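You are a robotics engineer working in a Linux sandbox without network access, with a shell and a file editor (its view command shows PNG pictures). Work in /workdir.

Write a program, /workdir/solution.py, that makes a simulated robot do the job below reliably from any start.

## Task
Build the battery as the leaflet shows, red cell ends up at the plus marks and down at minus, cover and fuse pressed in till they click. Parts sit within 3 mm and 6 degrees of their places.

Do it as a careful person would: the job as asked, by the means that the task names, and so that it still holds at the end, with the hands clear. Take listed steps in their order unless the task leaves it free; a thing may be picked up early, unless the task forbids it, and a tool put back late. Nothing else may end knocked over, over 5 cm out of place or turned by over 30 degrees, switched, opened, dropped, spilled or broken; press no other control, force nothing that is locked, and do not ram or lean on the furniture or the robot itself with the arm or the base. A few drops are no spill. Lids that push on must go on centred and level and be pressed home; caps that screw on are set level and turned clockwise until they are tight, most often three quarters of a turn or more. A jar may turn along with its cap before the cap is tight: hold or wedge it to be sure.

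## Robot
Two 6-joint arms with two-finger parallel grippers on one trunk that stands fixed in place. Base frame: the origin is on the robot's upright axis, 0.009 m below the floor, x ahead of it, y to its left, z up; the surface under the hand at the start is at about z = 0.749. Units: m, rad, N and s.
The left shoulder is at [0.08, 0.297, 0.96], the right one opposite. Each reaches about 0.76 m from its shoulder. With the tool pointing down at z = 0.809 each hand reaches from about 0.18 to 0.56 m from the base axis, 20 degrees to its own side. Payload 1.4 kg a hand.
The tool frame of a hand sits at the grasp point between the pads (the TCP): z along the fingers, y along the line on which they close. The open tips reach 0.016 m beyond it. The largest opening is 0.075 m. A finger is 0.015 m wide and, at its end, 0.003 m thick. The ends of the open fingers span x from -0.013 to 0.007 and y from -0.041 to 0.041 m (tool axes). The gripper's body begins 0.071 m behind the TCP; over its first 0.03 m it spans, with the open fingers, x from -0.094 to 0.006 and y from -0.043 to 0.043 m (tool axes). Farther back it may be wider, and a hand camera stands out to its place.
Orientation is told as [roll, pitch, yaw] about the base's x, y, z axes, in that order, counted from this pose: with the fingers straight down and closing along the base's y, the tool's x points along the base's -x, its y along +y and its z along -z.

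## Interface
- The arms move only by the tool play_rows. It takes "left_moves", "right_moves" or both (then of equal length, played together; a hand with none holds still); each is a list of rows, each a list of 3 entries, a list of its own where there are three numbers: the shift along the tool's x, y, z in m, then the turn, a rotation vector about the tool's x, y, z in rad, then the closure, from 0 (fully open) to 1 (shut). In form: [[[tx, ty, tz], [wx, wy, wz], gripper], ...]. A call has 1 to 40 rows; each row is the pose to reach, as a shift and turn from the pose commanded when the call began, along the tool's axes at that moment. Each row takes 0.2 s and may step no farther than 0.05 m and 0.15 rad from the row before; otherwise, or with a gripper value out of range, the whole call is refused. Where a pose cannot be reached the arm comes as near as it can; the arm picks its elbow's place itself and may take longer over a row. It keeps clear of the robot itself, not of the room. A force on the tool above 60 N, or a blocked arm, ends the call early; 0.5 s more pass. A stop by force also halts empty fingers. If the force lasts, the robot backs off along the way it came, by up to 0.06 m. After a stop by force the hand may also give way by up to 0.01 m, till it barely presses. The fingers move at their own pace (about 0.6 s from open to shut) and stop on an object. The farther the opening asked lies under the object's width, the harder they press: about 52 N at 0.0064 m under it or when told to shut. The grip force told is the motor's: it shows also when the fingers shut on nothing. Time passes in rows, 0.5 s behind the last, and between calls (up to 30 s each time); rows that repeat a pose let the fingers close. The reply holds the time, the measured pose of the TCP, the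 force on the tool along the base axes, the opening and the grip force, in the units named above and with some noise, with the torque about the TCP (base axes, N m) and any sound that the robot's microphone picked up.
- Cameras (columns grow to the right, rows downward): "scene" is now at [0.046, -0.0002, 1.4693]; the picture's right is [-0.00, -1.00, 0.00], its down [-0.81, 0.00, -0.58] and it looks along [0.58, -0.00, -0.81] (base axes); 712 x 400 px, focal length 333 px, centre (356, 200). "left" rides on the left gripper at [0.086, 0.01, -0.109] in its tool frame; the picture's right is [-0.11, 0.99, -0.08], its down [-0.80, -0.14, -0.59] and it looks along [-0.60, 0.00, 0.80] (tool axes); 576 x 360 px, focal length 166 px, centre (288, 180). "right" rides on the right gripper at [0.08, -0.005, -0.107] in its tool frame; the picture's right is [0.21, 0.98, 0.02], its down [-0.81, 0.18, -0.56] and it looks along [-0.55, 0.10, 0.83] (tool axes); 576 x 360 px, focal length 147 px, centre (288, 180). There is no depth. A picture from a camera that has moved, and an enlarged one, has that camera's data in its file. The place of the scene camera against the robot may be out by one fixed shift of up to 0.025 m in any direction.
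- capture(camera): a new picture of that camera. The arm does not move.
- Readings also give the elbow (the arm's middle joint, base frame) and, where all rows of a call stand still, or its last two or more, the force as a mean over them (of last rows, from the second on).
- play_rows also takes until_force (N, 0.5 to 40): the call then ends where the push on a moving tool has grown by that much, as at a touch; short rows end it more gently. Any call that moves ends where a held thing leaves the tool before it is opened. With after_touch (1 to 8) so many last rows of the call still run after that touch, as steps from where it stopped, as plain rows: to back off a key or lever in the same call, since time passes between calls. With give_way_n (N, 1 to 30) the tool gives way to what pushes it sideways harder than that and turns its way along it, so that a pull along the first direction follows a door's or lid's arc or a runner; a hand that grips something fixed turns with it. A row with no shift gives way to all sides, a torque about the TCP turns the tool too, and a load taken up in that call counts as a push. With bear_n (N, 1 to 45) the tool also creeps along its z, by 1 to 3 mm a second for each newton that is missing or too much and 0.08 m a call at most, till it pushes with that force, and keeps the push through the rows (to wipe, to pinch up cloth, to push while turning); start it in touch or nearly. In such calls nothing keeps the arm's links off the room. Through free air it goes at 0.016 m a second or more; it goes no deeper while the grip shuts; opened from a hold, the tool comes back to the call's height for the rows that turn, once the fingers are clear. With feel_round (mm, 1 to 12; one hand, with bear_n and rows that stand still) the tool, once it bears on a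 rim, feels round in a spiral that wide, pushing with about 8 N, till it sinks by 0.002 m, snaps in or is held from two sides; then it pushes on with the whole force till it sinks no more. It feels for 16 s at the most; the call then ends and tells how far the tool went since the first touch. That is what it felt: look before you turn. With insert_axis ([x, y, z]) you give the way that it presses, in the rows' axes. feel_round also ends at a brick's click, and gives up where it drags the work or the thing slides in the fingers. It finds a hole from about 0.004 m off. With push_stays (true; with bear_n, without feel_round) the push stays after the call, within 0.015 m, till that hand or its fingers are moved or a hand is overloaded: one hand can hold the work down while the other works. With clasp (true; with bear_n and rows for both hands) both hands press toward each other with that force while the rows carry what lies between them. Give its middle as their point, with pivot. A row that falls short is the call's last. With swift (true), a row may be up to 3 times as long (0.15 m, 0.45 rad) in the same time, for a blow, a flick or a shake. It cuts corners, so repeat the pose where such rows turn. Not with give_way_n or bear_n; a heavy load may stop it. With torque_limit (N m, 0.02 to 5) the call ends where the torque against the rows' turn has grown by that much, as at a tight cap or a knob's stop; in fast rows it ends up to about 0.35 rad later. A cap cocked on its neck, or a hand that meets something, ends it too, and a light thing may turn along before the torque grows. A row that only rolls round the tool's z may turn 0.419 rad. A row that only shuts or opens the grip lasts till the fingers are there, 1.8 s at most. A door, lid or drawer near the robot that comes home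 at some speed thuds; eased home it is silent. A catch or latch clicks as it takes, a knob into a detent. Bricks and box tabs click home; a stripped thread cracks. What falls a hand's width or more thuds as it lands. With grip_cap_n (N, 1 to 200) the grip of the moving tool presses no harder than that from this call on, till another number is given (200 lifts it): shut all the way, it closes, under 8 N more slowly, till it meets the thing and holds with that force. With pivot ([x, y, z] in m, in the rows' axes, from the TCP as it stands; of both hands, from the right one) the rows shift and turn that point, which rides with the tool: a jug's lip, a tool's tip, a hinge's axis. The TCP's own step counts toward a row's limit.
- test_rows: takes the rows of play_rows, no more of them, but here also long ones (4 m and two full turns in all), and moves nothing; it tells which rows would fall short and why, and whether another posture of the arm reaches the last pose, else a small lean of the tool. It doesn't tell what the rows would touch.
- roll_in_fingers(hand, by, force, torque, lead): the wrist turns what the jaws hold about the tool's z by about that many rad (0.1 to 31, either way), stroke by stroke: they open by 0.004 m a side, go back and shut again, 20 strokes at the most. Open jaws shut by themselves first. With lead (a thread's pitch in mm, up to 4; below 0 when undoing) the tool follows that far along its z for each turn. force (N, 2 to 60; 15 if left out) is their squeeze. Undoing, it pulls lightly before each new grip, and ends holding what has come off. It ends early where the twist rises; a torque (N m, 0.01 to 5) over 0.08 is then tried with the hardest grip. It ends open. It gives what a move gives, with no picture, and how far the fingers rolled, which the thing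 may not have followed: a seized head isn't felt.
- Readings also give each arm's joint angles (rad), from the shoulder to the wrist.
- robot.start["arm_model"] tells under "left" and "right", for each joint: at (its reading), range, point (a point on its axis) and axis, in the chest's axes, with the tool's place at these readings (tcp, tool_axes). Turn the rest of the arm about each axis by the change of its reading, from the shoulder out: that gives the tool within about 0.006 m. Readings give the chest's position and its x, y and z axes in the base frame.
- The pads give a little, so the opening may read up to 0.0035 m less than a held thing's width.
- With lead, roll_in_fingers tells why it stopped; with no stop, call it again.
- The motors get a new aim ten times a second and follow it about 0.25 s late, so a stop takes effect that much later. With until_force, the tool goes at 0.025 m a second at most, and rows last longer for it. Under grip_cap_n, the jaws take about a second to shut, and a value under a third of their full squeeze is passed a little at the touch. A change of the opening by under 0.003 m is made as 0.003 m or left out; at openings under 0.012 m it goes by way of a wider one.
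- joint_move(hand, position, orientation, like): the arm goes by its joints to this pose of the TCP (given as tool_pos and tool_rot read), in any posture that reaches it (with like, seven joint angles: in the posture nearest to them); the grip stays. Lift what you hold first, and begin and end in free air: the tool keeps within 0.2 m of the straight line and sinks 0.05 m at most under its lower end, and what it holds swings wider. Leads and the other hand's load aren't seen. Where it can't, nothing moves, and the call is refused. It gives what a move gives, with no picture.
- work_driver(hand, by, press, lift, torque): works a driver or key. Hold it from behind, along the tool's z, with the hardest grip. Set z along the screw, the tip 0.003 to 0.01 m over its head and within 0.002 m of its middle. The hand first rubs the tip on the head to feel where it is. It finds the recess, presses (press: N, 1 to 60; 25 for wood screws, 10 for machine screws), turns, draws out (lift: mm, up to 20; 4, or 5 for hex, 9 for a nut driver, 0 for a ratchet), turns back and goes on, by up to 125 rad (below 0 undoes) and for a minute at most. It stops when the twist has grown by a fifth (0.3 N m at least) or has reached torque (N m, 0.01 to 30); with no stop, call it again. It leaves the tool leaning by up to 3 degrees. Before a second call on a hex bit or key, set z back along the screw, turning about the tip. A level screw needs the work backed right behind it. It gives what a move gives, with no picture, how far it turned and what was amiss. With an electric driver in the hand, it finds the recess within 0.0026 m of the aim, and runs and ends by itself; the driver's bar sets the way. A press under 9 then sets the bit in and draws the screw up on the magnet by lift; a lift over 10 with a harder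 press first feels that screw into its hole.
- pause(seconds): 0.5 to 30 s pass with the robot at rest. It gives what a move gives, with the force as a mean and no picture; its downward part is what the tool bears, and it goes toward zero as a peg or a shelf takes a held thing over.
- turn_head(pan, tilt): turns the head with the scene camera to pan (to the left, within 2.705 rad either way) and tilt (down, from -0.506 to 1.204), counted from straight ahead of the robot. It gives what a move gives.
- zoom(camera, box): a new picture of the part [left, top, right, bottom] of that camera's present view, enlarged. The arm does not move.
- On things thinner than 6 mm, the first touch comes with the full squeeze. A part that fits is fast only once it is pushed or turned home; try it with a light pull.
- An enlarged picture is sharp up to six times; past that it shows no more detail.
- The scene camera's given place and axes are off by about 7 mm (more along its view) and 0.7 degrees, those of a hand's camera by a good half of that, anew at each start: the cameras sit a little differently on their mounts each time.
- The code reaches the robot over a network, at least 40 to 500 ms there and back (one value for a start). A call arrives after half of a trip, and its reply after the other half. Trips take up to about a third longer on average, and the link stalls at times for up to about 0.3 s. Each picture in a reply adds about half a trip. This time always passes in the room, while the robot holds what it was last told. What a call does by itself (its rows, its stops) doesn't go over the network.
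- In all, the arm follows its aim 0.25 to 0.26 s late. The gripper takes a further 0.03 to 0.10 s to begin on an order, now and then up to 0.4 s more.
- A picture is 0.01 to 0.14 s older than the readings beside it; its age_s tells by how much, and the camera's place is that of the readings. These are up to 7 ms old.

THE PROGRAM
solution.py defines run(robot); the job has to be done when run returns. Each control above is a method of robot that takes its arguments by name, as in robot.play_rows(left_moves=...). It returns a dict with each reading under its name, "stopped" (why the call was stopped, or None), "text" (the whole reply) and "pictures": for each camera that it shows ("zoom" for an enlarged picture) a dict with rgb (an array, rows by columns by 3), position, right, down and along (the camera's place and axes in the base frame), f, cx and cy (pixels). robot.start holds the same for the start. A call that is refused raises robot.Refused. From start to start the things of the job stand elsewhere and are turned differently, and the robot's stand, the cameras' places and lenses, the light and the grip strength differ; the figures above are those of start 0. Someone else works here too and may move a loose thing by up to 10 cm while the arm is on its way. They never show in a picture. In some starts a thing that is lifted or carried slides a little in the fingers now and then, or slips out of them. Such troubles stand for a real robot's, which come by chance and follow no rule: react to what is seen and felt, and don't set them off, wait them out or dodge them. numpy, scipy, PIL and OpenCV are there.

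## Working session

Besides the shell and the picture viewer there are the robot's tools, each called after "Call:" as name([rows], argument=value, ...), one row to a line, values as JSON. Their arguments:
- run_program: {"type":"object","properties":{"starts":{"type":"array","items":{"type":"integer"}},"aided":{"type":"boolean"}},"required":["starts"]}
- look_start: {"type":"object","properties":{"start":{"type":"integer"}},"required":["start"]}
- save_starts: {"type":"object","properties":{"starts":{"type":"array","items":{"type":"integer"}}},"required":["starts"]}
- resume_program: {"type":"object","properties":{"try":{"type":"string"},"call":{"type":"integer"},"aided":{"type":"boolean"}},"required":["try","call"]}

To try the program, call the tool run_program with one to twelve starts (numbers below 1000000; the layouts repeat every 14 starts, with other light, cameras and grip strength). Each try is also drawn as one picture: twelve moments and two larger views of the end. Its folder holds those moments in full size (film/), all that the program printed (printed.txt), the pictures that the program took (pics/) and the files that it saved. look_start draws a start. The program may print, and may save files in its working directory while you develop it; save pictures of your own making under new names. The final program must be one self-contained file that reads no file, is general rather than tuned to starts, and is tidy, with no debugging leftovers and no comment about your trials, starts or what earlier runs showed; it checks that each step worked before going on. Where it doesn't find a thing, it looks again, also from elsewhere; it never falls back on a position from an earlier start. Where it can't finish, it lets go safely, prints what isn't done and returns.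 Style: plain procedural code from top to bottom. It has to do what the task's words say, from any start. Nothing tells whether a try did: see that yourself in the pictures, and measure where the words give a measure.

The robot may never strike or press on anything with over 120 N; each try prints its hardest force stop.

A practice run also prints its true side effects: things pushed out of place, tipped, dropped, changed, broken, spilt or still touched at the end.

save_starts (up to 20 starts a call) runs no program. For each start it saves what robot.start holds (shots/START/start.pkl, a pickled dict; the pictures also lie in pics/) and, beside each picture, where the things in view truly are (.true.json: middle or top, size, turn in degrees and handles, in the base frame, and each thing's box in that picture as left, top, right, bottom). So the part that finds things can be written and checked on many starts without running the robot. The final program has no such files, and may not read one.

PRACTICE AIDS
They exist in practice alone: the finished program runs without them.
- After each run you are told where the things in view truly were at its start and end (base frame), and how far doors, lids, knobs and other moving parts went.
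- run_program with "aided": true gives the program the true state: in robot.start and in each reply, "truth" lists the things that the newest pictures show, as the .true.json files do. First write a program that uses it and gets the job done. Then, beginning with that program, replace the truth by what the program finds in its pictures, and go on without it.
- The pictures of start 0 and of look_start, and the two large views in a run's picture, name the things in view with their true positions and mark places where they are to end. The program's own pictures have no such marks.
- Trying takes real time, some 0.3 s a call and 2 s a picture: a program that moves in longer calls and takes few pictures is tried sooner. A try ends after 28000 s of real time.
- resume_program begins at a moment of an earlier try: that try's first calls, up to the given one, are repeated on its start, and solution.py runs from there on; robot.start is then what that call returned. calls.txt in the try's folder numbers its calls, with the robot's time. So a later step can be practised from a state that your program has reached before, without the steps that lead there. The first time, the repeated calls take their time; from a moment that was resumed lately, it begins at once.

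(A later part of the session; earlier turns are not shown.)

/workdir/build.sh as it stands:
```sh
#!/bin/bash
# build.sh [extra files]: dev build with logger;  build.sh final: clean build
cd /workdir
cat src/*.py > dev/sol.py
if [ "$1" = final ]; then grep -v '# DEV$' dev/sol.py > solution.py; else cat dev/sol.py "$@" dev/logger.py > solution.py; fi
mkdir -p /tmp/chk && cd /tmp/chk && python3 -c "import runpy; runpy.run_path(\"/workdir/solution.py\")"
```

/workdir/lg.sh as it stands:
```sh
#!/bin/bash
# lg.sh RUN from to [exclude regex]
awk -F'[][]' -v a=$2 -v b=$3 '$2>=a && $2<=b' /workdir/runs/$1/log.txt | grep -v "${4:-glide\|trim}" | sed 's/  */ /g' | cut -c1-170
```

Call:
resume_program(try="048_start176", call=453)

```text
start 176: the program ran to its end; ended at 851 s after 36 calls; force stops 0; side effects: pack board was pushed out of place; picture: runs/049_start176/film.png
truly, at the start (base frame, m): battery cell middle [0.38, -0.011, 0.781], turned -148.0 degrees; battery cell middle [0.403, 0.114, 0.781], turned 99.0 degrees; battery cell middle [0.404, 0.191, 0.781], turned 1.0 degrees; battery cell middle [0.41, 0.253, 0.781], turned -31.0 degrees; battery cell middle [0.465, -0.003, 0.781], turned 34.0 degrees; battery cell middle [0.446, 0.163, 0.781], turned 95.0 degrees; battery cell middle [0.45, 0.217, 0.781], turned -68.0 degrees; battery cell middle [0.495, 0.061, 0.781], turned -156.0 degrees; battery cell middle [0.496, 0.113, 0.781], turned 176.0 degrees; battery cell middle [0.486, 0.185, 0.781], turned 111.0 degrees; cell spacer middle [0.508, -0.229, 0.765], turned 90.0 degrees; contact board middle [0.597, -0.232, 0.761], turned 85.0 degrees; battery cover middle [0.599, 0.188, 0.775], turned 177.0 degrees; blade fuse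 middle [0.383, -0.293, 0.75], turned -67.0 degrees; folded blue t-shirt middle [0.475, -0.514, 0.787], turned -91.0 degrees; folded blue t-shirt middle [0.476, -0.514, 0.766], turned -89.0 degrees
truly, at the end (base frame, m): battery cell middle [0.387, -0.02, 0.785], turned -165.0 degrees; battery cell middle [0.387, 0.003, 0.785], turned 127.0 degrees; battery cell middle [0.364, -0.065, 0.785], turned 1.0 degrees; battery cell middle [0.364, -0.088, 0.785], turned -47.0 degrees; battery cell middle [0.387, -0.065, 0.785], turned -12.0 degrees; battery cell middle [0.364, -0.019, 0.785], turned 79.0 degrees; battery cell middle [0.364, -0.042, 0.785], turned -99.0 degrees; battery cell middle [0.386, -0.088, 0.785], turned -112.0 degrees; battery cell middle [0.387, -0.043, 0.785], turned 116.0 degrees; battery cell middle [0.365, 0.003, 0.785], turned 82.0 degrees; cell spacer middle [0.376, -0.042, 0.82], turned 89.0 degrees; contact board middle [0.456, -0.227, 0.761], turned 85.0 degrees; battery cover middle [0.458, 0.192, 0.775], turned 176.0 degrees; blade fuse middle [0.241, -0.288, 0.75], turned -67.0 degrees; folded blue t-shirt middle [0.475, -0.514, 0.787], turned -91.0 degrees; folded blue t-shirt middle [0.476, -0.514, 0.766], turned -89.0 degrees
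real s 66 cpu 4
```

Call:
resume_program(try="048_start172", call=664)

```text
start 172: the program ran to its end; ended at 1603 s after 101 calls; force stops 0; side effects: pack board was pushed out of place; picture: runs/050_start172/film.png
truly, at the start (base frame, m): battery cell middle [0.441, 0.034, 0.783], turned -91.0 degrees; battery cell middle [0.442, 0.149, 0.783], turned 138.0 degrees; battery cell middle [0.426, 0.224, 0.783], turned -42.0 degrees; battery cell middle [0.456, 0.266, 0.783], turned 61.0 degrees; battery cell middle [0.488, 0.039, 0.783], turned 176.0 degrees; battery cell middle [0.487, 0.177, 0.783], turned 145.0 degrees; battery cell middle [0.466, 0.214, 0.783], turned -11.0 degrees; battery cell middle [0.537, 0.102, 0.783], turned 132.0 degrees; battery cell middle [0.535, 0.154, 0.783], turned -78.0 degrees; battery cell middle [0.532, 0.205, 0.783], turned 164.0 degrees; cell spacer middle [0.538, -0.198, 0.767], turned 84.0 degrees; contact board middle [0.623, -0.186, 0.764], turned 102.0 degrees; battery cover middle [0.648, 0.176, 0.777], turned 11.0 degrees; blade fuse middle [0.415, -0.184, 0.747], turned -87.0 degrees; blue t-shirt middle [0.515, 0.491, 0.769], its own corners (two of the hem, then the upper outer ends) [[0.438, 0.481, 0.739], [0.509, 0.494, 0.739], [0.57, 0.392, 0.739], [0.458, 0.564, 0.739]], the middle of its top edge [0.601, 0.471, 0.743], 20% lying open; battery base middle [0.564, 0.0, 0.763], turned -87.0 degrees
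truly, at the end (base frame, m): battery cell middle [0.367, 0.032, 0.787], turned -73.0 degrees; battery cell middle [0.39, 0.033, 0.787], turned 150.0 degrees; battery cell middle [0.37, -0.035, 0.787], turned -39.0 degrees; battery cell middle [0.369, -0.013, 0.787], turned 35.0 degrees; battery cell middle [0.392, -0.035, 0.787], turned 177.0 degrees; battery cell middle [0.371, -0.058, 0.787], turned -22.0 degrees; battery cell middle [0.391, 0.011, 0.787], turned 137.0 degrees; cell spacer middle [0.38, -0.013, 0.823], turned 92.0 degrees; contact board middle [0.38, -0.013, 0.83], turned -88.0 degrees; battery cover middle [0.381, -0.013, 0.808], turned -88.0 degrees; blade fuse middle [0.38, -0.012, 0.851], turned 93.0 degrees; blue t-shirt middle [0.519, 0.494, 0.762], its own corners (two of the hem, then the upper outer ends) [[0.437, 0.48, 0.739], [0.51, 0.494, 0.739], [0.57, 0.392, 0.739], [0.458, 0.564, 0.739]], the middle of its top edge [0.602, 0.47, 0.742], 20% lying open; folded blue t-shirt middle [0.549, -0.474, 0.789], turned -87.0 degrees; folded blue t-shirt middle [0.55, -0.473, 0.768], turned -86.0 degrees; folded blue t-shirt middle [0.554, -0.48, 0.747], turned -89.0 degrees
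real s 296 cpu 22
```

```bash
cd /workdir && cat > mis.sh <<'E'
#!/bin/bash
for d in /workdir/runs/$1_start*; do echo "== ${d##*/} $(tail -1 $d/log.txt | cut -c1-100)"; grep -h "\] The .*\.$\|lost\|stopped\|TEXT" $d/log.txt | grep -v "heard: snap\|battery is built" | sed 's/  */ /g' | cut -c1-90 | tr '\n' ' ' | cut -c1-900; echo; done
E
chmod +x mis.sh; ./mis.sh 048
```

```text
== 048_start168 [726] The battery is built.
[124] The cell did not go in. [447] The cell did not go in. [625] The fuse is not in its seat. [692] A move was stopped: stopped in row 3 (right hand): the force on the tool passed its  

== 048_start169 [787] The battery is built.
[291] The cell did not go in. [515] The cover was not gripped. [522] lost cover [ 70. 136. 26.] [527] The cover is not where it was. 

== 048_start171 [828] The battery is built.
[188] The cell did not go in. [659] The fuse did not go in. [690] The fuse did not go in. [713] The fuse did not go in. [792] TEXT right hand out of reach, approached as far as the arm can: row 2 (row 2: joint  [792] A move was stopped: out of reach 

== 048_start172 [779] Not done: 1 x fuse to be built in.
[122] The cell did not go in. [419] The cell did not go in. [640] The fuse is not where it was. [667] lost fuse [ -97. -242. 6.] [672] The fuse is not where it was. [681] The fuse is not where it was. [690] The fuse is not where it was. [699] The fuse is not where it was. [708] The fuse is not where it was. [717] The fuse is not where it was. [726] The fuse is not where it was. [735] The fuse is not where it was. [744] The fuse is not where it was. [753] The fuse is not where it was. 

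== 048_start174 [650] The battery is built.
[483] TEXT stopped in row 6 (right hand): the held thing left the tool; the commanded pose [483] A move was stopped: stopped in row 6 (right hand): the held thing left the tool; the 

== 048_start175 [663] The battery is built.

== 048_start176 [528] Not done: 1 x spacer to be built in; 1 x contact board to be built in; 1 x cover to be built i
[327] The cell did not go in. 

== 048_start177 [683] The battery is built.
[486] The contact board did not go in. 

== 048_start178 [689] The battery is built.
[309] The cell did not go in. [406] The cell did not go in. 

== 048_start179 [725] The battery is built.
[411] The cell did not go in. [507] The contact board did not go in. 

== 048_start180 [639] The battery is built.

== 048_start181 [765] The battery is built.
[176] The cell did not go in. 
```

```bash
cd /workdir && ./lg.sh 048_start171 615 800 "glide\|trim\|fit \|slid\|press " | cut -c1-120 | head -70; ./lg.sh 048_start174 478 490 "glide\|trim\|fit " | cut -c1-120
```

```text
[616] guesses [0.54 0.2 ]
[625] at grasp [ 4. 0.8 -2.4]
[626] gripped 0.0179 0.0186 [ 4.9 -0.4 -1.6]
[650] entering [-0.4 0.7 1.1]
[651] wedging [ 0.2 0.1 -5.4] [ 0.4 -0.1 0.8]
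[652] wedging [ 0.6 0.2 -4.9] [ 0.1 -0.5 2.5]
[653] wedging [ 0.9 0.4 -4.4] [ 0.8 -0.3 4.4]
[654] wedging [-0.2 2.5 -4.8] [0.7 1.8 4.7]
[655] wedging [-0.6 0.9 -5.8] [-1.4 -0.3 2.1]
[658] wedged True [0.5 3.2 6.2] [ -0.4 -16.9]
[659] The fuse did not go in.
[681] entering [ 0.8 -0.1 0.7]
[682] wedging [ 1.1 -0.3 -6.1] [-0.3 0.6 0.2]
[683] wedging [ 1.6 -0.4 -5.4] [0.8 1. 1.2]
[684] wedging [ 2.3 -0.6 -4.7] [ 2.2 -0.8 2.8]
[685] wedging [ 1.1 1.2 -4.8] [1.5 2.9 2.1]
[686] wedging [ 1. -0.4 -6. ] [-0.7 -1. 1.5]
[689] wedged True [0. 3.4 6.2] [ -0.4 -17.1]
[690] The fuse did not go in.
[704] entering [-0.2 0.8 0.8]
[705] wedging [-0.3 1.2 -6. ] [ 0.5 -1. 0.4]
[706] wedging [ 0.1 1.5 -5.3] [ 0.3 -0.6 1.9]
[707] wedging [ 0.4 1.6 -4.8] [0.6 0.6 4.9]
[708] wedging [-0.4 3.2 -5.1] [0.9 2. 3.7]
[709] wedging [-0.9 2.3 -6.2] [0.1 0.8 0. ]
[712] wedged True [-0. 3.3 5.9] [ 0.4 -17.4]
[713] The fuse did not go in.
[724] STATE 13
[727] PLAN fuse right 5.7 True 0.0052 1 0.019 [-102. -106. 2.] [-0. 4. 89.]
[730] guesses [0.67 0.31]
[733] at grasp [-0.7 -0.9 -2.8]
[734] gripped 0.0179 0.0186 [-0.4 0.4 -2.5]
[750] entering [0.2 0.7 1.9]
[751] wedging [ 0.3 1.2 -4.6] [-0.7 1.2 1.7]
[752] wedging [ 0.5 1. -4.2] [-0.6 -0.5 2.6]
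[753] wedging [ 0.7 1.2 -3.6] [ 1.8 -0.4 3.9]
[754] wedging [ 0.2 2.9 -3.9] [0.3 1.3 5. ]
[755] wedging [-0.4 1.6 -5. ] [-0.5 0.3 0.4]
[758] wedged True [-0.2 3.1 5.1] [ -0.1 -16.2]
[759] let go True 0.0179
[766] guesses [ 0.57 0.57 0.51 0.2 -0.04 0.74]
[766] SEATED fuse [-0.1 2.1 3.8] [-12.7 -15.8]
[788] TEXT heard: snap
[789] pressed 55 1 -1.0
[792] TEXT right hand out of reach, approached as far as the arm can: row 2 (row 2: joint 4 at its end (1 is at the shou
[792] A move was stopped: out of reach
[798] SEATED fuse [-0.1 -0.1 0.1] [0.4 0.4]
[798] STATE built
[482] slid [-1. 0. 1.] 0.0
[483] TEXT stopped in row 6 (right hand): the held thing left the tool; the commanded pose is now the measured one
[483] A move was stopped: stopped in row 6 (right hand): the held thing left the tool; the commanded pose is now the mea
[489] STATE 12
```

```bash
cd /workdir && ./build.sh && rm -rf dev/src_c11b && cp -r src dev/src_c11b
```

```text
(no output)
```

Call:
run_program(starts=[186,190,183,185,184,187,188,189,191,192,194,195])

```text
start 186: the program ran to its end; ended at 1320 s after 819 calls; force stops 0; side effects: none; picture: runs/051_start186/film.png
truly, at the start (base frame, m): battery cell middle [0.441, 0.034, 0.783], turned -91.0 degrees; battery cell middle [0.442, 0.149, 0.783], turned 138.0 degrees; battery cell middle [0.426, 0.224, 0.783], turned -42.0 degrees; battery cell middle [0.456, 0.266, 0.783], turned 61.0 degrees; battery cell middle [0.488, 0.039, 0.783], turned 176.0 degrees; battery cell middle [0.487, 0.177, 0.783], turned 145.0 degrees; battery cell middle [0.466, 0.214, 0.783], turned -11.0 degrees; battery cell middle [0.537, 0.102, 0.783], turned 132.0 degrees; battery cell middle [0.535, 0.153, 0.783], turned -78.0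 degrees; battery cell middle [0.533, 0.205, 0.783], turned 164.0 degrees; cell spacer middle [0.538, -0.198, 0.767], turned 84.0 degrees; contact board middle [0.623, -0.187, 0.764], turned 102.0 degrees; battery cover middle [0.648, 0.175, 0.777], turned 11.0 degrees; blade fuse middle [0.414, -0.176, 0.74], turned -77.0 degrees; folded blue t-shirt middle [0.549, -0.474, 0.789], turned -87.0 degrees; folded blue t-shirt middle [0.55, -0.473, 0.768], turned -86.0 degrees
truly, at the end (base frame, m): battery cell middle [0.554, 0.039, 0.787], turned -75.0 degrees; battery cell middle [0.577, 0.04, 0.787], turned 152.0 degrees; battery cell middle [0.558, -0.029, 0.787], turned -20.0 degrees; battery cell middle [0.556, -0.006, 0.787], turned 36.0 degrees; battery cell middle [0.58, -0.028, 0.787], turned 176.0 degrees; battery cell middle [0.555, 0.016, 0.787], turned 132.0 degrees; battery cell middle [0.559, -0.052, 0.787], turned -19.0 degrees; battery cell middle [0.582, -0.051, 0.787], turned -138.0 degrees; battery cell middle [0.578, 0.017, 0.787], turned 136.0 degrees; cell spacer middle [0.568, -0.006, 0.823], turned 93.0 degrees; contact board middle [0.567, -0.006, 0.83], turned 93.0 degrees; battery cover middle [0.568, -0.006, 0.808], turned 93.0 degrees; blade fuse middle [0.568, -0.006, 0.851], turned 92.0 degrees; blue t-shirt middle [0.515, 0.491, 0.769], its own corners (two of the hem, then the upper outer ends) [[0.438, 0.48, 0.739], [0.51, 0.494, 0.739], [0.57, 0.392, 0.739], [0.458, 0.564, 0.739]], the middle of its top edge [0.601, 0.471, 0.743], 20% lying open; folded blue t-shirt middle [0.549, -0.474, 0.789], turned -87.0 degrees; folded blue t-shirt middle [0.55, -0.473, 0.768], turned -86.0 degrees
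real s 1817 cpu 128

start 190: the program ran to its end; ended at 16 s after 15 calls; force stops 0; side effects: none; picture: runs/051_start190/film.png
truly, at the start (base frame, m): battery cell middle [0.38, -0.011, 0.781], turned -148.0 degrees; battery cell middle [0.403, 0.114, 0.781], turned 99.0 degrees; battery cell middle [0.404, 0.191, 0.781], turned 1.0 degrees; battery cell middle [0.41, 0.253, 0.781], turned -31.0 degrees; battery cell middle [0.465, -0.003, 0.781], turned 34.0 degrees; battery cell middle [0.446, 0.163, 0.781], turned 95.0 degrees; battery cell middle [0.45, 0.217, 0.781], turned -68.0 degrees; battery cell middle [0.495, 0.061, 0.781], turned -156.0 degrees; battery cell middle [0.496, 0.113, 0.781], turned 176.0 degrees; battery cell middle [0.486, 0.184, 0.781], turned 111.0 degrees; cell spacer middle [0.508, -0.229, 0.765], turned 90.0 degrees; contact board middle [0.597, -0.232, 0.761], turned 85.0 degrees; battery cover middle [0.599, 0.187, 0.775], turned 177.0 degrees; blade fuse middle [0.383, -0.293, 0.75], turned -67.0 degrees; folded blue t-shirt middle [0.475, -0.514, 0.787], turned -91.0 degrees; folded blue t-shirt middle [0.476, -0.514, 0.766], turned -89.0 degrees
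truly, at the end (base frame, m): battery cell middle [0.38, -0.011, 0.781], turned -148.0 degrees; battery cell middle [0.403, 0.114, 0.781], turned 99.0 degrees; battery cell middle [0.404, 0.191, 0.781], turned 1.0 degrees; battery cell middle [0.41, 0.253, 0.781], turned -31.0 degrees; battery cell middle [0.465, -0.003, 0.781], turned 34.0 degrees; battery cell middle [0.446, 0.163, 0.781], turned 95.0 degrees; battery cell middle [0.45, 0.217, 0.781], turned -68.0 degrees; battery cell middle [0.495, 0.061, 0.781], turned -156.0 degrees; battery cell middle [0.496, 0.113, 0.781], turned 176.0 degrees; battery cell middle [0.486, 0.184, 0.781], turned 111.0 degrees; cell spacer middle [0.508, -0.229, 0.765], turned 90.0 degrees; contact board middle [0.597, -0.232, 0.761], turned 85.0 degrees; battery cover middle [0.599, 0.187, 0.775], turned 177.0 degrees; blade fuse middle [0.383, -0.293, 0.75], turned -67.0 degrees; folded blue t-shirt middle [0.475, -0.514, 0.787], turned -91.0 degrees; folded blue t-shirt middle [0.476, -0.514, 0.766], turned -89.0 degrees
real s 27 cpu 6

start 183: the program ran to its end; ended at 1317 s after 790 calls; force stops 0; side effects: none; picture: runs/051_start183/film.png
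truly, at the start (base frame, m): battery cell middle [0.453, 0.036, 0.781], turned -130.0 degrees; battery cell middle [0.449, 0.084, 0.781], turned 88.0 degrees; battery cell middle [0.431, 0.15, 0.781], turned 85.0 degrees; battery cell middle [0.441, 0.204, 0.781], turned 71.0 degrees; battery cell middle [0.484, -0.001, 0.781], turned -34.0 degrees; battery cell middle [0.492, 0.089, 0.781], turned -61.0 degrees; battery cell middle [0.485, 0.159, 0.781], turned 67.0 degrees; battery cell middle [0.53, 0.022, 0.781], turned -160.0 degrees; battery cell middle [0.534, 0.092, 0.781], turned 65.0 degrees; battery cell middle [0.53, 0.139, 0.781], turned 161.0 degrees; cell spacer middle [0.565, -0.222, 0.766], turned -85.0 degrees; contact board middle [0.658, -0.23, 0.761], turned -59.0 degrees; battery cover middle [0.626, 0.079, 0.775], turned 94.0 degrees; blade fuse middle [0.459, -0.202, 0.752], turned -109.0 degrees; blue t-shirt middle [0.495, 0.44, 0.77], its own corners (two of the hem, then the upper outer ends) [[0.419, 0.426, 0.74], [0.49, 0.442, 0.74], [0.555, 0.344, 0.74], [0.435, 0.51, 0.74]], the middle of its top edge [0.582, 0.424, 0.744], 20% lying open; battery base middle [0.568, -0.049, 0.762], turned -85.0 degrees
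truly, at the end (base frame, m): battery cell middle [0.586, -0.075, 0.785], turned -142.0 degrees; battery cell middle [0.587, -0.096, 0.785], turned 77.0 degrees; battery cell middle [0.564, -0.077, 0.785], turned 60.0 degrees; battery cell middle [0.566, -0.097, 0.785], turned -59.0 degrees; battery cell middle [0.583, -0.033, 0.785], turned -46.0 degrees; battery cell middle [0.563, -0.055, 0.785], turned 41.0 degrees; battery cell middle [0.56, -0.013, 0.785], turned 137.0 degrees; cell spacer middle [0.574, -0.054, 0.817], turned -86.0 degrees; contact board middle [0.573, -0.055, 0.824], turned 94.0 degrees; battery cover middle [0.574, -0.055, 0.804], turned 94.0 degrees; blade fuse middle [0.574, -0.054, 0.844], turned 92.0 degrees; blue t-shirt middle [0.495, 0.44, 0.77], its own corners (two of the hem, then the upper outer ends) [[0.419, 0.426, 0.74], [0.49, 0.442, 0.74], [0.555, 0.344, 0.74], [0.435, 0.51, 0.74]], the middle of its top edge [0.582, 0.424, 0.744], 20% lying open; folded blue t-shirt middle [0.576, -0.522, 0.79], turned -85.0 degrees; folded blue t-shirt middle [0.577, -0.522, 0.769], turned -83.0 degrees; folded blue t-shirt middle [0.581, -0.529, 0.748], turned -86.0 degrees
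real s 1833 cpu 113

start 185: the program ran to its end; ended at 1104 s after 706 calls; force stops 0; side effects: none; picture: runs/051_start185/film.png
truly, at the start (base frame, m): battery cell middle [0.412, -0.042, 0.789], turned -155.0 degrees; battery cell middle [0.447, 0.039, 0.789], turned -135.0 degrees; battery cell middle [0.434, 0.135, 0.789], turned -11.0 degrees; battery cell middle [0.453, 0.19, 0.789], turned 46.0 degrees; battery cell middle [0.496, -0.06, 0.789], turned -174.0 degrees; battery cell middle [0.49, 0.086, 0.789], turned -67.0 degrees; battery cell middle [0.48, 0.119, 0.789], turned -147.0 degrees; battery cell middle [0.512, -0.011, 0.789], turned -80.0 degrees; battery cell middle [0.533, 0.057, 0.789], turned -178.0 degrees; battery cell middle [0.537, 0.106, 0.789], turned -140.0 degrees; cell spacer middle [0.587, -0.264, 0.77], turned 31.0 degrees; contact board middle [0.479, -0.284, 0.77], turned 103.0 degrees; battery cover middle [0.59, 0.082, 0.783], turned 81.0 degrees; blade fuse middle [0.388, -0.263, 0.759], turned 101.0 degrees; folded blue t-shirt middle [0.462, -0.561, 0.796], turned -95.0 degrees; folded blue t-shirt middle [0.464, -0.56, 0.775], turned -94.0 degrees
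truly, at the end (base frame, m): battery cell middle [0.562, -0.081, 0.793], turned -175.0 degrees; battery cell middle [0.564, -0.059, 0.793], turned -109.0 degrees; battery cell middle [0.556, -0.147, 0.793], turned 1.0 degrees; battery cell middle [0.538, -0.101, 0.793], turned 4.0 degrees; battery cell middle [0.558, -0.125, 0.793], turned -151.0 degrees; battery cell middle [0.54, -0.079, 0.793], turned -83.0 degrees; battery cell middle [0.534, -0.144, 0.793], turned 162.0 degrees; battery cell middle [0.56, -0.103, 0.793], turned -39.0 degrees; battery cell middle [0.536, -0.123, 0.793], turned -153.0 degrees; battery cell middle [0.543, -0.057, 0.793], turned -175.0 degrees; cell spacer middle [0.549, -0.102, 0.827], turned 85.0 degrees; contact board middle [0.549, -0.102, 0.833], turned -96.0 degrees; battery cover middle [0.549, -0.102, 0.813], turned -95.0 degrees; blade fuse middle [0.549, -0.101, 0.854], turned 84.0 degrees; folded blue t-shirt middle [0.462, -0.561, 0.796], turned -95.0 degrees; folded blue t-shirt middle [0.464, -0.56, 0.775], turned -94.0 degrees
real s 1571 cpu 112

start 184: the program ran to its end; ended at 1009 s after 661 calls; force stops 0; side effects: none; picture: runs/051_start184/film.png
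truly, at the start (base frame, m): battery cell middle [0.461, -0.01, 0.779], turned -165.0 degrees; battery cell middle [0.444, 0.148, 0.779], turned 123.0 degrees; battery cell middle [0.451, 0.203, 0.779], turned 13.0 degrees; battery cell middle [0.478, 0.27, 0.779], turned 51.0 degrees; battery cell middle [0.482, 0.076, 0.779], turned 97.0 degrees; battery cell middle [0.505, 0.155, 0.779], turned -74.0 degrees; battery cell middle [0.506, 0.207, 0.779], turned -77.0 degrees; battery cell middle [0.524, 0.087, 0.779], turned 53.0 degrees; battery cell middle [0.538, 0.146, 0.779], turned -25.0 degrees; battery cell middle [0.552, 0.18, 0.779], turned -162.0 degrees; cell spacer middle [0.55, -0.216, 0.763], turned 89.0 degrees; contact board middle [0.644, -0.217, 0.759], turned -91.0 degrees; battery cover middle [0.682, 0.142, 0.785], turned 82.0 degrees; blade fuse middle [0.44, -0.246, 0.748], turned -80.0 degrees; battery base middle [0.573, -0.028, 0.759], turned -91.0 degrees; battery kit board middle [0.573, -0.034, 0.757], turned -91.0 degrees
truly, at the end (base frame, m): battery cell middle [0.592, -0.013, 0.783], turned 179.0 degrees; battery cell middle [0.591, -0.082, 0.783], turned 79.0 degrees; battery cell middle [0.569, -0.059, 0.783], turned 13.0 degrees; battery cell middle [0.569, -0.036, 0.783], turned 23.0 degrees; battery cell middle [0.569, 0.01, 0.783], turned 97.0 degrees; battery cell middle [0.591, -0.036, 0.783], turned -149.0 degrees; battery cell middle [0.592, -0.059, 0.783], turned -108.0 degrees; battery cell middle [0.569, -0.013, 0.783], turned -40.0 degrees; battery cell middle [0.568, -0.082, 0.783], turned 155.0 degrees; cell spacer middle [0.58, -0.036, 0.819], turned 90.0 degrees; contact board middle [0.58, -0.036,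 0.826], turned -90.0 degrees; battery cover middle [0.58, -0.036, 0.804], turned 90.0 degrees; blade fuse middle [0.58, -0.036, 0.848], turned 91.0 degrees; folded blue t-shirt middle [0.532, -0.501, 0.785], turned -91.0 degrees; folded blue t-shirt middle [0.533, -0.5, 0.763], turned -89.0 degrees; blue t-shirt middle [0.551, 0.465, 0.764], its own corners (two of the hem, then the upper outer ends) [[0.473, 0.458, 0.734], [0.545, 0.468, 0.734], [0.6, 0.363, 0.734], [0.498, 0.541, 0.734]], the middle of its top edge [0.635, 0.44, 0.738], 20% lying open
real s 1419 cpu 97

start 187: the program ran to its end; ended at 1106 s after 702 calls; force stops 0; side effects: none; picture: runs/051_start187/film.png
truly, at the start (base frame, m): battery cell middle [0.429, 0.009, 0.78], turned 83.0 degrees; battery cell middle [0.44, 0.082, 0.78], turned -64.0 degrees; battery cell middle [0.436, 0.133, 0.78], turned -143.0 degrees; battery cell middle [0.413, 0.173, 0.78], turned -73.0 degrees; battery cell middle [0.488, 0.059, 0.78], turned 146.0 degrees; battery cell middle [0.484, 0.111, 0.78], turned -34.0 degrees; battery cell middle [0.48, 0.162, 0.78], turned 14.0 degrees; battery cell middle [0.536, 0.037, 0.78], turned -11.0 degrees; battery cell middle [0.527, 0.117, 0.78], turned 50.0 degrees; battery cell middle [0.588, 0.095, 0.78], turned -177.0 degrees; cell spacer middle [0.559, -0.251, 0.764], turned -86.0 degrees; contact board middle [0.663, -0.247, 0.76], turned 127.0 degrees; battery cover middle [0.646, 0.14, 0.786], turned -72.0 degrees; blade fuse middle [0.45, -0.309, 0.749], turned -17.0 degrees; blue t-shirt middle [0.503, 0.425, 0.765], its own corners (two of the hem, then the upper outer ends) [[0.426, 0.413, 0.735], [0.497, 0.428, 0.735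], [0.561, 0.328, 0.735], [0.444, 0.497, 0.735]], the middle of its top edge [0.589, 0.407, 0.739], 20% lying open; battery base middle [0.566, -0.064, 0.76], turned -86.0 degrees
truly, at the end (base frame, m): battery cell middle [0.581, -0.049, 0.784], turned 57.0 degrees; battery cell middle [0.582, -0.071, 0.784], turned -30.0 degrees; battery cell middle [0.561, -0.095, 0.784], turned -169.0 degrees; battery cell middle [0.563, -0.118, 0.784], turned -130.0 degrees; battery cell middle [0.584, -0.094, 0.784], turned 87.0 degrees; battery cell middle [0.558, -0.05, 0.784], turned -62.0 degrees; battery cell middle [0.559, -0.073, 0.784], turned -11.0 degrees; battery cell middle [0.585, -0.116, 0.784], turned 96.0 degrees; battery cell middle [0.556, -0.028, 0.784], turned 173.0 degrees; cell spacer middle [0.571, -0.072, 0.819], turned -86.0 degrees; contact board middle [0.572, -0.072, 0.826], turned -86.0 degrees; battery cover middle [0.571, -0.072, 0.805], turned -86.0 degrees; blade fuse middle [0.571, -0.072, 0.848], turned 93.0 degrees; blue t-shirt middle [0.503, 0.425, 0.765], its own corners (two of the hem, then the upper outer ends) [[0.426, 0.413, 0.735], [0.497, 0.428, 0.735], [0.561, 0.328, 0.735], [0.444, 0.497, 0.735]], the middle of its top edge [0.589, 0.407, 0.739], 20% lying open; folded blue t-shirt middle [0.564, -0.538, 0.786], turned -86.0 degrees; folded blue t-shirt middle [0.565, -0.537, 0.765], turned -85.0 degrees
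real s 1537 cpu 100

start 188: the program ran to its end; ended at 1178 s after 672 calls; force stops 0; side effects: none; picture: runs/051_start188/film.png
truly, at the start (base frame, m): battery cell middle [0.398, 0.033, 0.785], turned -56.0 degrees; battery cell middle [0.412, 0.123, 0.785], turned -4.0 degrees; battery cell middle [0.391, 0.159, 0.785], turned 98.0 degrees; battery cell middle [0.394, 0.247, 0.785], turned 154.0 degrees; battery cell middle [0.45, 0.047, 0.785], turned 83.0 degrees; battery cell middle [0.458, 0.15, 0.785], turned -13.0 degrees; battery cell middle [0.456, 0.202, 0.785], turned 122.0 degrees; battery cell middle [0.506, 0.074, 0.785], turned -57.0 degrees; battery cell middle [0.505, 0.126, 0.785], turned 51.0 degrees; battery cell middle [0.535, 0.158, 0.785], turned 97.0 degrees; cell spacer middle [0.608, -0.229, 0.769], turned -95.0 degrees; contact board middle [0.505, -0.227, 0.763], turned 134.0 degrees; battery cover middle [0.593, 0.184, 0.779], turned -62.0 degrees; blade fuse middle [0.412, -0.276, 0.755], turned 77.0 degrees; folded blue t-shirt middle [0.51, -0.502, 0.791], turned -88.0 degrees; folded blue t-shirt middle [0.512, -0.501, 0.77], turned -87.0 degrees
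truly, at the end (base frame, m): battery cell middle [0.551, -0.013, 0.789], turned -86.0 degrees; battery cell middle [0.53, -0.059, 0.789], turned -33.0 degrees; battery cell middle [0.553, -0.081, 0.789], turned 104.0 degrees; battery cell middle [0.531, -0.082, 0.789], turned 171.0 degrees; battery cell middle [0.553, -0.059, 0.789], turned 38.0 degrees; battery cell middle [0.552, -0.036, 0.789], turned -77.0 degrees; battery cell middle [0.529, -0.037, 0.789], turned 96.0 degrees; battery cell middle [0.528, -0.014, 0.789], turned 37.0 degrees; battery cell middle [0.528, 0.008, 0.789], turned 84.0 degrees; cell spacer middle [0.54, -0.037, 0.825], turned -88.0 degrees; contact board middle [0.54, -0.037, 0.832], turned -88.0 degrees; battery cover middle [0.541, -0.036, 0.81], turned -89.0 degrees; blade fuse middle [0.54, -0.036, 0.853], turned 91.0 degrees; blue t-shirt middle [0.49, 0.463, 0.771], its own corners (two of the hem, then the upper outer ends) [[0.412, 0.454, 0.741], [0.484, 0.466, 0.741], [0.544, 0.364, 0.741], [0.434, 0.537, 0.741]], the middle of its top edge [0.575, 0.442, 0.745], 20% lying open; folded blue t-shirt middle [0.51, -0.502, 0.791], turned -88.0 degrees; folded blue t-shirt middle [0.512, -0.501, 0.77], turned -87.0 degrees
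real s 1594 cpu 108

start 189: the program ran to its end; ended at 1052 s after 681 calls; force stops 0; side effects: none; picture: runs/051_start189/film.png
truly, at the start (base frame, m): battery cell middle [0.416, 0.003, 0.788], turned 130.0 degrees; battery cell middle [0.429, 0.034, 0.788], turned -40.0 degrees; battery cell middle [0.394, 0.086, 0.788], turned -22.0 degrees; battery cell middle [0.391, 0.237, 0.776], turned -126.0 degrees; battery cell middle [0.461, 0.032, 0.788], turned -7.0 degrees; battery cell middle [0.436, 0.077, 0.788], turned -127.0 degrees; battery cell middle [0.468, 0.113, 0.788], turned 148.0 degrees; battery cell middle [0.487, 0.002, 0.788], turned -38.0 degrees; battery cell middle [0.506, 0.06, 0.788], turned -137.0 degrees; battery cell middle [0.503, 0.112, 0.788], turned -141.0 degrees; cell spacer middle [0.5, -0.279, 0.768], turned -179.0 degrees; contact board middle [0.61, -0.294, 0.766], turned 102.0 degrees; battery cover middle [0.586, 0.107, 0.782], turned -68.0 degrees; blade fuse middle [0.444, -0.224, 0.757], turned 100.0 degrees; blue t-shirt middle [0.482, 0.397, 0.774], its own corners (two of the hem, then the upper outer ends) [[0.405, 0.386, 0.744], [0.476, 0.4, 0.744], [0.538, 0.299, 0.743], [0.424, 0.47, 0.743]], the middle of its top edge [0.568, 0.378, 0.747], 20% lying open; battery base middle [0.537, -0.093, 0.768], turned -87.0 degrees
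truly, at the end (base frame, m): battery cell middle [0.552, -0.078, 0.792], turned 103.0 degrees; battery cell middle [0.529, -0.079, 0.792], turned -66.0 degrees; battery cell middle [0.553, -0.1, 0.792], turned 10.0 degrees; battery cell middle [0.528, -0.056, 0.792], turned -152.0 degrees; battery cell middle [0.533, -0.147, 0.792], turned -19.0 degrees; battery cell middle [0.551, -0.055, 0.792], turned -76.0 degrees; battery cell middle [0.531, -0.101, 0.792], turned 122.0 degrees; battery cell middle [0.531, -0.124, 0.792], turned -51.0 degrees; battery cell middle [0.555, -0.146, 0.792], turned -89.0 degrees; battery cell middle [0.554, -0.123, 0.792], turned -154.0 degrees; cell spacer middle [0.542, -0.101, 0.828], turned -87.0 degrees; contact board middle [0.542, -0.101, 0.834], turned -87.0 degrees; battery cover middle [0.542, -0.101, 0.813], turned 93.0 degrees; blade fuse middle [0.542, -0.101, 0.856], turned 92.0 degrees; blue t-shirt middle [0.482, 0.397, 0.774], its own corners (two of the hem, then the upper outer ends) [[0.405, 0.386, 0.744], [0.476, 0.4, 0.744], [0.538, 0.299, 0.743], [0.424, 0.47, 0.743]], the middle of its top edge [0.568, 0.378, 0.747], 20% lying open; folded blue t-shirt middle [0.528, -0.567, 0.794], turned -87.0 degrees
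real s 1447 cpu 109

start 191: the program ran to its end; ended at 1049 s after 717 calls; force stops 1, the hardest at 63 N; side effects: none; picture: runs/051_start191/film.png
truly, at the start (base frame, m): battery cell middle [0.428, -0.014, 0.791], turned 145.0 degrees; battery cell middle [0.429, 0.058, 0.791], turned -161.0 degrees; battery cell middle [0.445, 0.157, 0.791], turned -125.0 degrees; battery cell middle [0.432, 0.189, 0.791], turned 80.0 degrees; battery cell middle [0.485, 0.048, 0.791], turned 112.0 degrees; battery cell middle [0.468, 0.096, 0.791], turned -22.0 degrees; battery cell middle [0.486, 0.171, 0.791], turned -93.0 degrees; battery cell middle [0.505, 0.01, 0.791], turned 50.0 degrees; battery cell middle [0.534, 0.068, 0.791], turned 111.0 degrees; battery cell middle [0.547, 0.097, 0.791], turned -2.0 degrees; cell spacer middle [0.497, -0.271, 0.775], turned 83.0 degrees; contact board middle [0.599, -0.293, 0.771], turned 129.0 degrees; battery cover middle [0.643, 0.032, 0.785], turned 101.0 degrees; blade fuse middle [0.398, -0.336, 0.76], turned 143.0 degrees; battery base middle [0.539, -0.088, 0.771], turned -97.0 degrees; battery kit board middle [0.538, -0.093, 0.769], turned -97.0 degrees
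truly, at the end (base frame, m): battery cell middle [0.556, -0.075, 0.795], turned 122.0 degrees; battery cell middle [0.559, -0.052, 0.795], turned -140.0 degrees; battery cell middle [0.534, -0.072, 0.795], turned -143.0 degrees; battery cell middle [0.531, -0.095, 0.795], turned 85.0 degrees; battery cell middle [0.552, -0.12, 0.795], turned 29.0 degrees; battery cell middle [0.549, -0.143, 0.795], turned -1.0 degrees; battery cell middle [0.536, -0.05, 0.795], turned -101.0 degrees; battery cell middle [0.554, -0.098, 0.795], turned 87.0 degrees; battery cell middle [0.526, -0.14, 0.795], turned -52.0 degrees; cell spacer middle [0.543, -0.097, 0.83], turned 84.0 degrees; contact board middle [0.542, -0.097, 0.837], turned -96.0 degrees; battery cover middle [0.543, -0.096, 0.816], turned 83.0 degrees; blade fuse middle [0.543, -0.096, 0.859], turned 83.0 degrees; folded blue t-shirt middle [0.449, -0.554, 0.797], turned -96.0 degrees; folded blue t-shirt middle [0.45, -0.553, 0.776], turned -95.0 degrees; folded blue t-shirt middle [0.453, -0.561, 0.755], turned -98.0 degrees
real s 1588 cpu 105

start 192: the program ran to its end; ended at 697 s after 462 calls; force stops 0; side effects: none; picture: runs/051_start192/film.png
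truly, at the start (base frame, m): battery cell middle [0.383, 0.028, 0.791], turned 6.0 degrees; battery cell middle [0.401, 0.058, 0.791], turned -117.0 degrees; battery cell middle [0.393, 0.136, 0.791], turned -128.0 degrees; battery cell middle [0.414, 0.25, 0.778], turned -144.0 degrees; battery cell middle [0.46, 0.001, 0.791], turned -16.0 degrees; battery cell middle [0.447, 0.085, 0.791], turned -168.0 degrees; battery cell middle [0.446, 0.137, 0.791], turned 66.0 degrees; battery cell middle [0.495, 0.009, 0.791], turned -114.0 degrees; battery cell middle [0.494, 0.06, 0.791], turned 118.0 degrees; battery cell middle [0.538, 0.131, 0.791], turned -10.0 degrees; cell spacer middle [0.486, -0.303, 0.773], turned 76.0 degrees; contact board middle [0.596, -0.278, 0.771], turned -89.0 degrees; battery cover middle [0.606, 0.084, 0.797], turned 106.0 degrees; blade fuse middle [0.422, -0.229, 0.76], turned 70.0 degrees; battery base middle [0.52, -0.094, 0.771], turned -89.0 degrees; battery kit board middle [0.52, -0.099, 0.769], turned -89.0 degrees
truly, at the end (base frame, m): battery cell middle [0.534, -0.073, 0.8], turned -36.0 degrees; battery cell middle [0.538, -0.051, 0.8], turned -86.0 degrees; battery cell middle [0.397, 0.134, 0.791], turned -129.0 degrees; battery cell middle [0.516, -0.047, 0.8], turned -178.0 degrees; battery cell middle [0.508, -0.092, 0.8], turned -21.0 degrees; battery cell middle [0.522, -0.14, 0.8], turned -150.0 degrees; battery cell middle [0.526, -0.118, 0.8], turned -1.0 degrees; battery cell middle [0.511, -0.07, 0.8], turned -133.0 degrees; battery cell middle [0.53, -0.096, 0.8], turned 65.0 degrees; battery cell middle [0.5, -0.137, 0.8], turned -5.0 degrees; cell spacer middle [0.513, -0.321, 0.774], turned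 39.0 degrees; contact board middle [0.597, -0.282, 0.771], turned -89.0 degrees; battery cover middle [0.609, 0.081, 0.797], turned 105.0 degrees; blade fuse middle [0.423, -0.231, 0.76], turned 69.0 degrees; blue t-shirt middle [0.483, 0.398, 0.776], its own corners (two of the hem, then the upper outer ends) [[0.405, 0.39, 0.746], [0.478, 0.401, 0.746], [0.536, 0.298, 0.746], [0.428, 0.472, 0.746]], the middle of its top edge [0.568, 0.376, 0.75], 20% lying open; folded blue t-shirt middle [0.493, -0.567, 0.797], turned -89.0 degrees
real s 933 cpu 135

start 194: the program ran to its end; ended at 1025 s after 669 calls; force stops 0; side effects: none; picture: runs/051_start194/film.png
truly, at the start (base frame, m): battery cell middle [0.436, -0.081, 0.787], turned -120.0 degrees; battery cell middle [0.434, -0.013, 0.787], turned 128.0 degrees; battery cell middle [0.451, 0.056, 0.787], turned -139.0 degrees; battery cell middle [0.446, 0.15, 0.787], turned -172.0 degrees; battery cell middle [0.473, -0.064, 0.787], turned 148.0 degrees; battery cell middle [0.487, 0.053, 0.787], turned 127.0 degrees; battery cell middle [0.493, 0.101, 0.787], turned 83.0 degrees; battery cell middle [0.516, -0.068, 0.787], turned -119.0 degrees; battery cell middle [0.538, -0.003, 0.787], turned -161.0 degrees; battery cell middle [0.573, 0.047, 0.787], turned -104.0 degrees; cell spacer middle [0.588, -0.355, 0.771], turned -111.0 degrees; contact board middle [0.5, -0.336, 0.767], turned -100.0 degrees; battery cover middle [0.631, 0.001, 0.793], turned 82.0 degrees; blade fuse middle [0.401, -0.251, 0.756], turned -150.0 degrees; battery base middle [0.546, -0.157, 0.767], turned -95.0 degrees; battery kit board middle [0.546, -0.162, 0.766], turned -95.0 degrees
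truly, at the end (base frame, m): battery cell middle [0.544, -0.12, 0.791], turned -129.0 degrees; battery cell middle [0.567, -0.122, 0.791], turned 152.0 degrees; battery cell middle [0.538, -0.187, 0.791], turned -174.0 degrees; battery cell middle [0.536, -0.209, 0.791], turned 151.0 degrees; battery cell middle [0.56, -0.189, 0.791], turned -143.0 degrees; battery cell middle [0.542, -0.142, 0.791], turned 135.0 degrees; battery cell middle [0.564, -0.144, 0.791], turned 48.0 degrees; battery cell middle [0.541, -0.164, 0.791], turned -152.0 degrees; cell spacer middle [0.551, -0.166, 0.826], turned -95.0 degrees; contact board middle [0.551, -0.166, 0.833], turned -95.0 degrees; battery cover middle [0.551, -0.165, 0.812], turned 85.0 degrees; blade fuse middle [0.551, -0.165, 0.854], turned 83.0 degrees; folded blue t-shirt middle [0.468, -0.624, 0.793], turned -95.0 degrees; folded blue t-shirt middle [0.469, -0.624, 0.772], turned -94.0 degrees; folded blue t-shirt middle [0.472, -0.632, 0.751], turned -97.0 degrees; blue t-shirt middle [0.564, 0.336, 0.773], its own corners (two of the hem, then the upper outer ends) [[0.486, 0.336, 0.743], [0.559, 0.34, 0.743], [0.605, 0.231, 0.743], [0.517, 0.416, 0.743]], the middle of its top edge [0.646, 0.305, 0.747], 20% lying open
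real s 1468 cpu 101

start 195: the program ran to its end; ended at 1205 s after 730 calls; force stops 0; side effects: none; picture: runs/051_start195/film.png
truly, at the start (base frame, m): battery cell middle [0.365, 0.053, 0.756], turned -98.0 degrees; battery cell middle [0.43, 0.094, 0.791], turned 126.0 degrees; battery cell middle [0.446, 0.164, 0.791], turned -47.0 degrees; battery cell middle [0.482, 0.247, 0.791], turned 4.0 degrees; battery cell middle [0.443, 0.037, 0.791], turned 35.0 degrees; battery cell middle [0.49, 0.137, 0.791], turned 61.0 degrees; battery cell middle [0.492, 0.187, 0.791], turned 105.0 degrees; battery cell middle [0.52, 0.037, 0.791], turned -6.0 degrees; battery cell middle [0.534, 0.11, 0.791], turned -148.0 degrees; battery cell middle [0.536, 0.16, 0.791], turned 3.0 degrees; cell spacer middle [0.523, -0.197, 0.774], turned 70.0 degrees; contact board middle [0.615, -0.225, 0.772], turned 88.0 degrees; battery cover middle [0.626, 0.14, 0.785], turned 4.0 degrees; blade fuse middle [0.437, -0.257, 0.761], turned -73.0 degrees; battery base middle [0.551, -0.041, 0.772], turned -92.0 degrees; battery kit board middle [0.551, -0.046, 0.77], turned -92.0 degrees
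truly, at the end (base frame, m): battery cell middle [0.547, -0.093, 0.795], turned 92.0 degrees; battery cell middle [0.571, -0.05, 0.795], turned 139.0 degrees; battery cell middle [0.548, -0.071, 0.795], turned -63.0 degrees; battery cell middle [0.549, -0.049, 0.795], turned -26.0 degrees; battery cell middle [0.572, -0.027, 0.795], turned 32.0 degrees; battery cell middle [0.57, -0.072, 0.795], turned 90.0 degrees; battery cell middle [0.551, -0.005, 0.795], turned 17.0 degrees; cell spacer middle [0.56, -0.049, 0.83], turned 88.0 degrees; contact board middle [0.56, -0.049, 0.836], turned 88.0 degrees; battery cover middle [0.56, -0.049, 0.815], turned -92.0 degrees; blade fuse middle [0.56, -0.049, 0.857], turned 88.0 degrees; folded blue t-shirt middle [0.498, -0.512, 0.798], turned -92.0 degrees; folded blue t-shirt middle [0.499, -0.512, 0.777], turned -91.0 degrees; folded blue t-shirt middle [0.503, -0.519, 0.756], turned -93.0 degrees; blue t-shirt middle [0.541, 0.452, 0.778], its own corners (two of the hem, then the upper outer ends) [[0.463, 0.448, 0.748], [0.536, 0.456, 0.748], [0.588, 0.35, 0.747], [0.49, 0.53, 0.747]], the middle of its top edge [0.625, 0.425, 0.752], 20% lying open
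real s 1740 cpu 139
```

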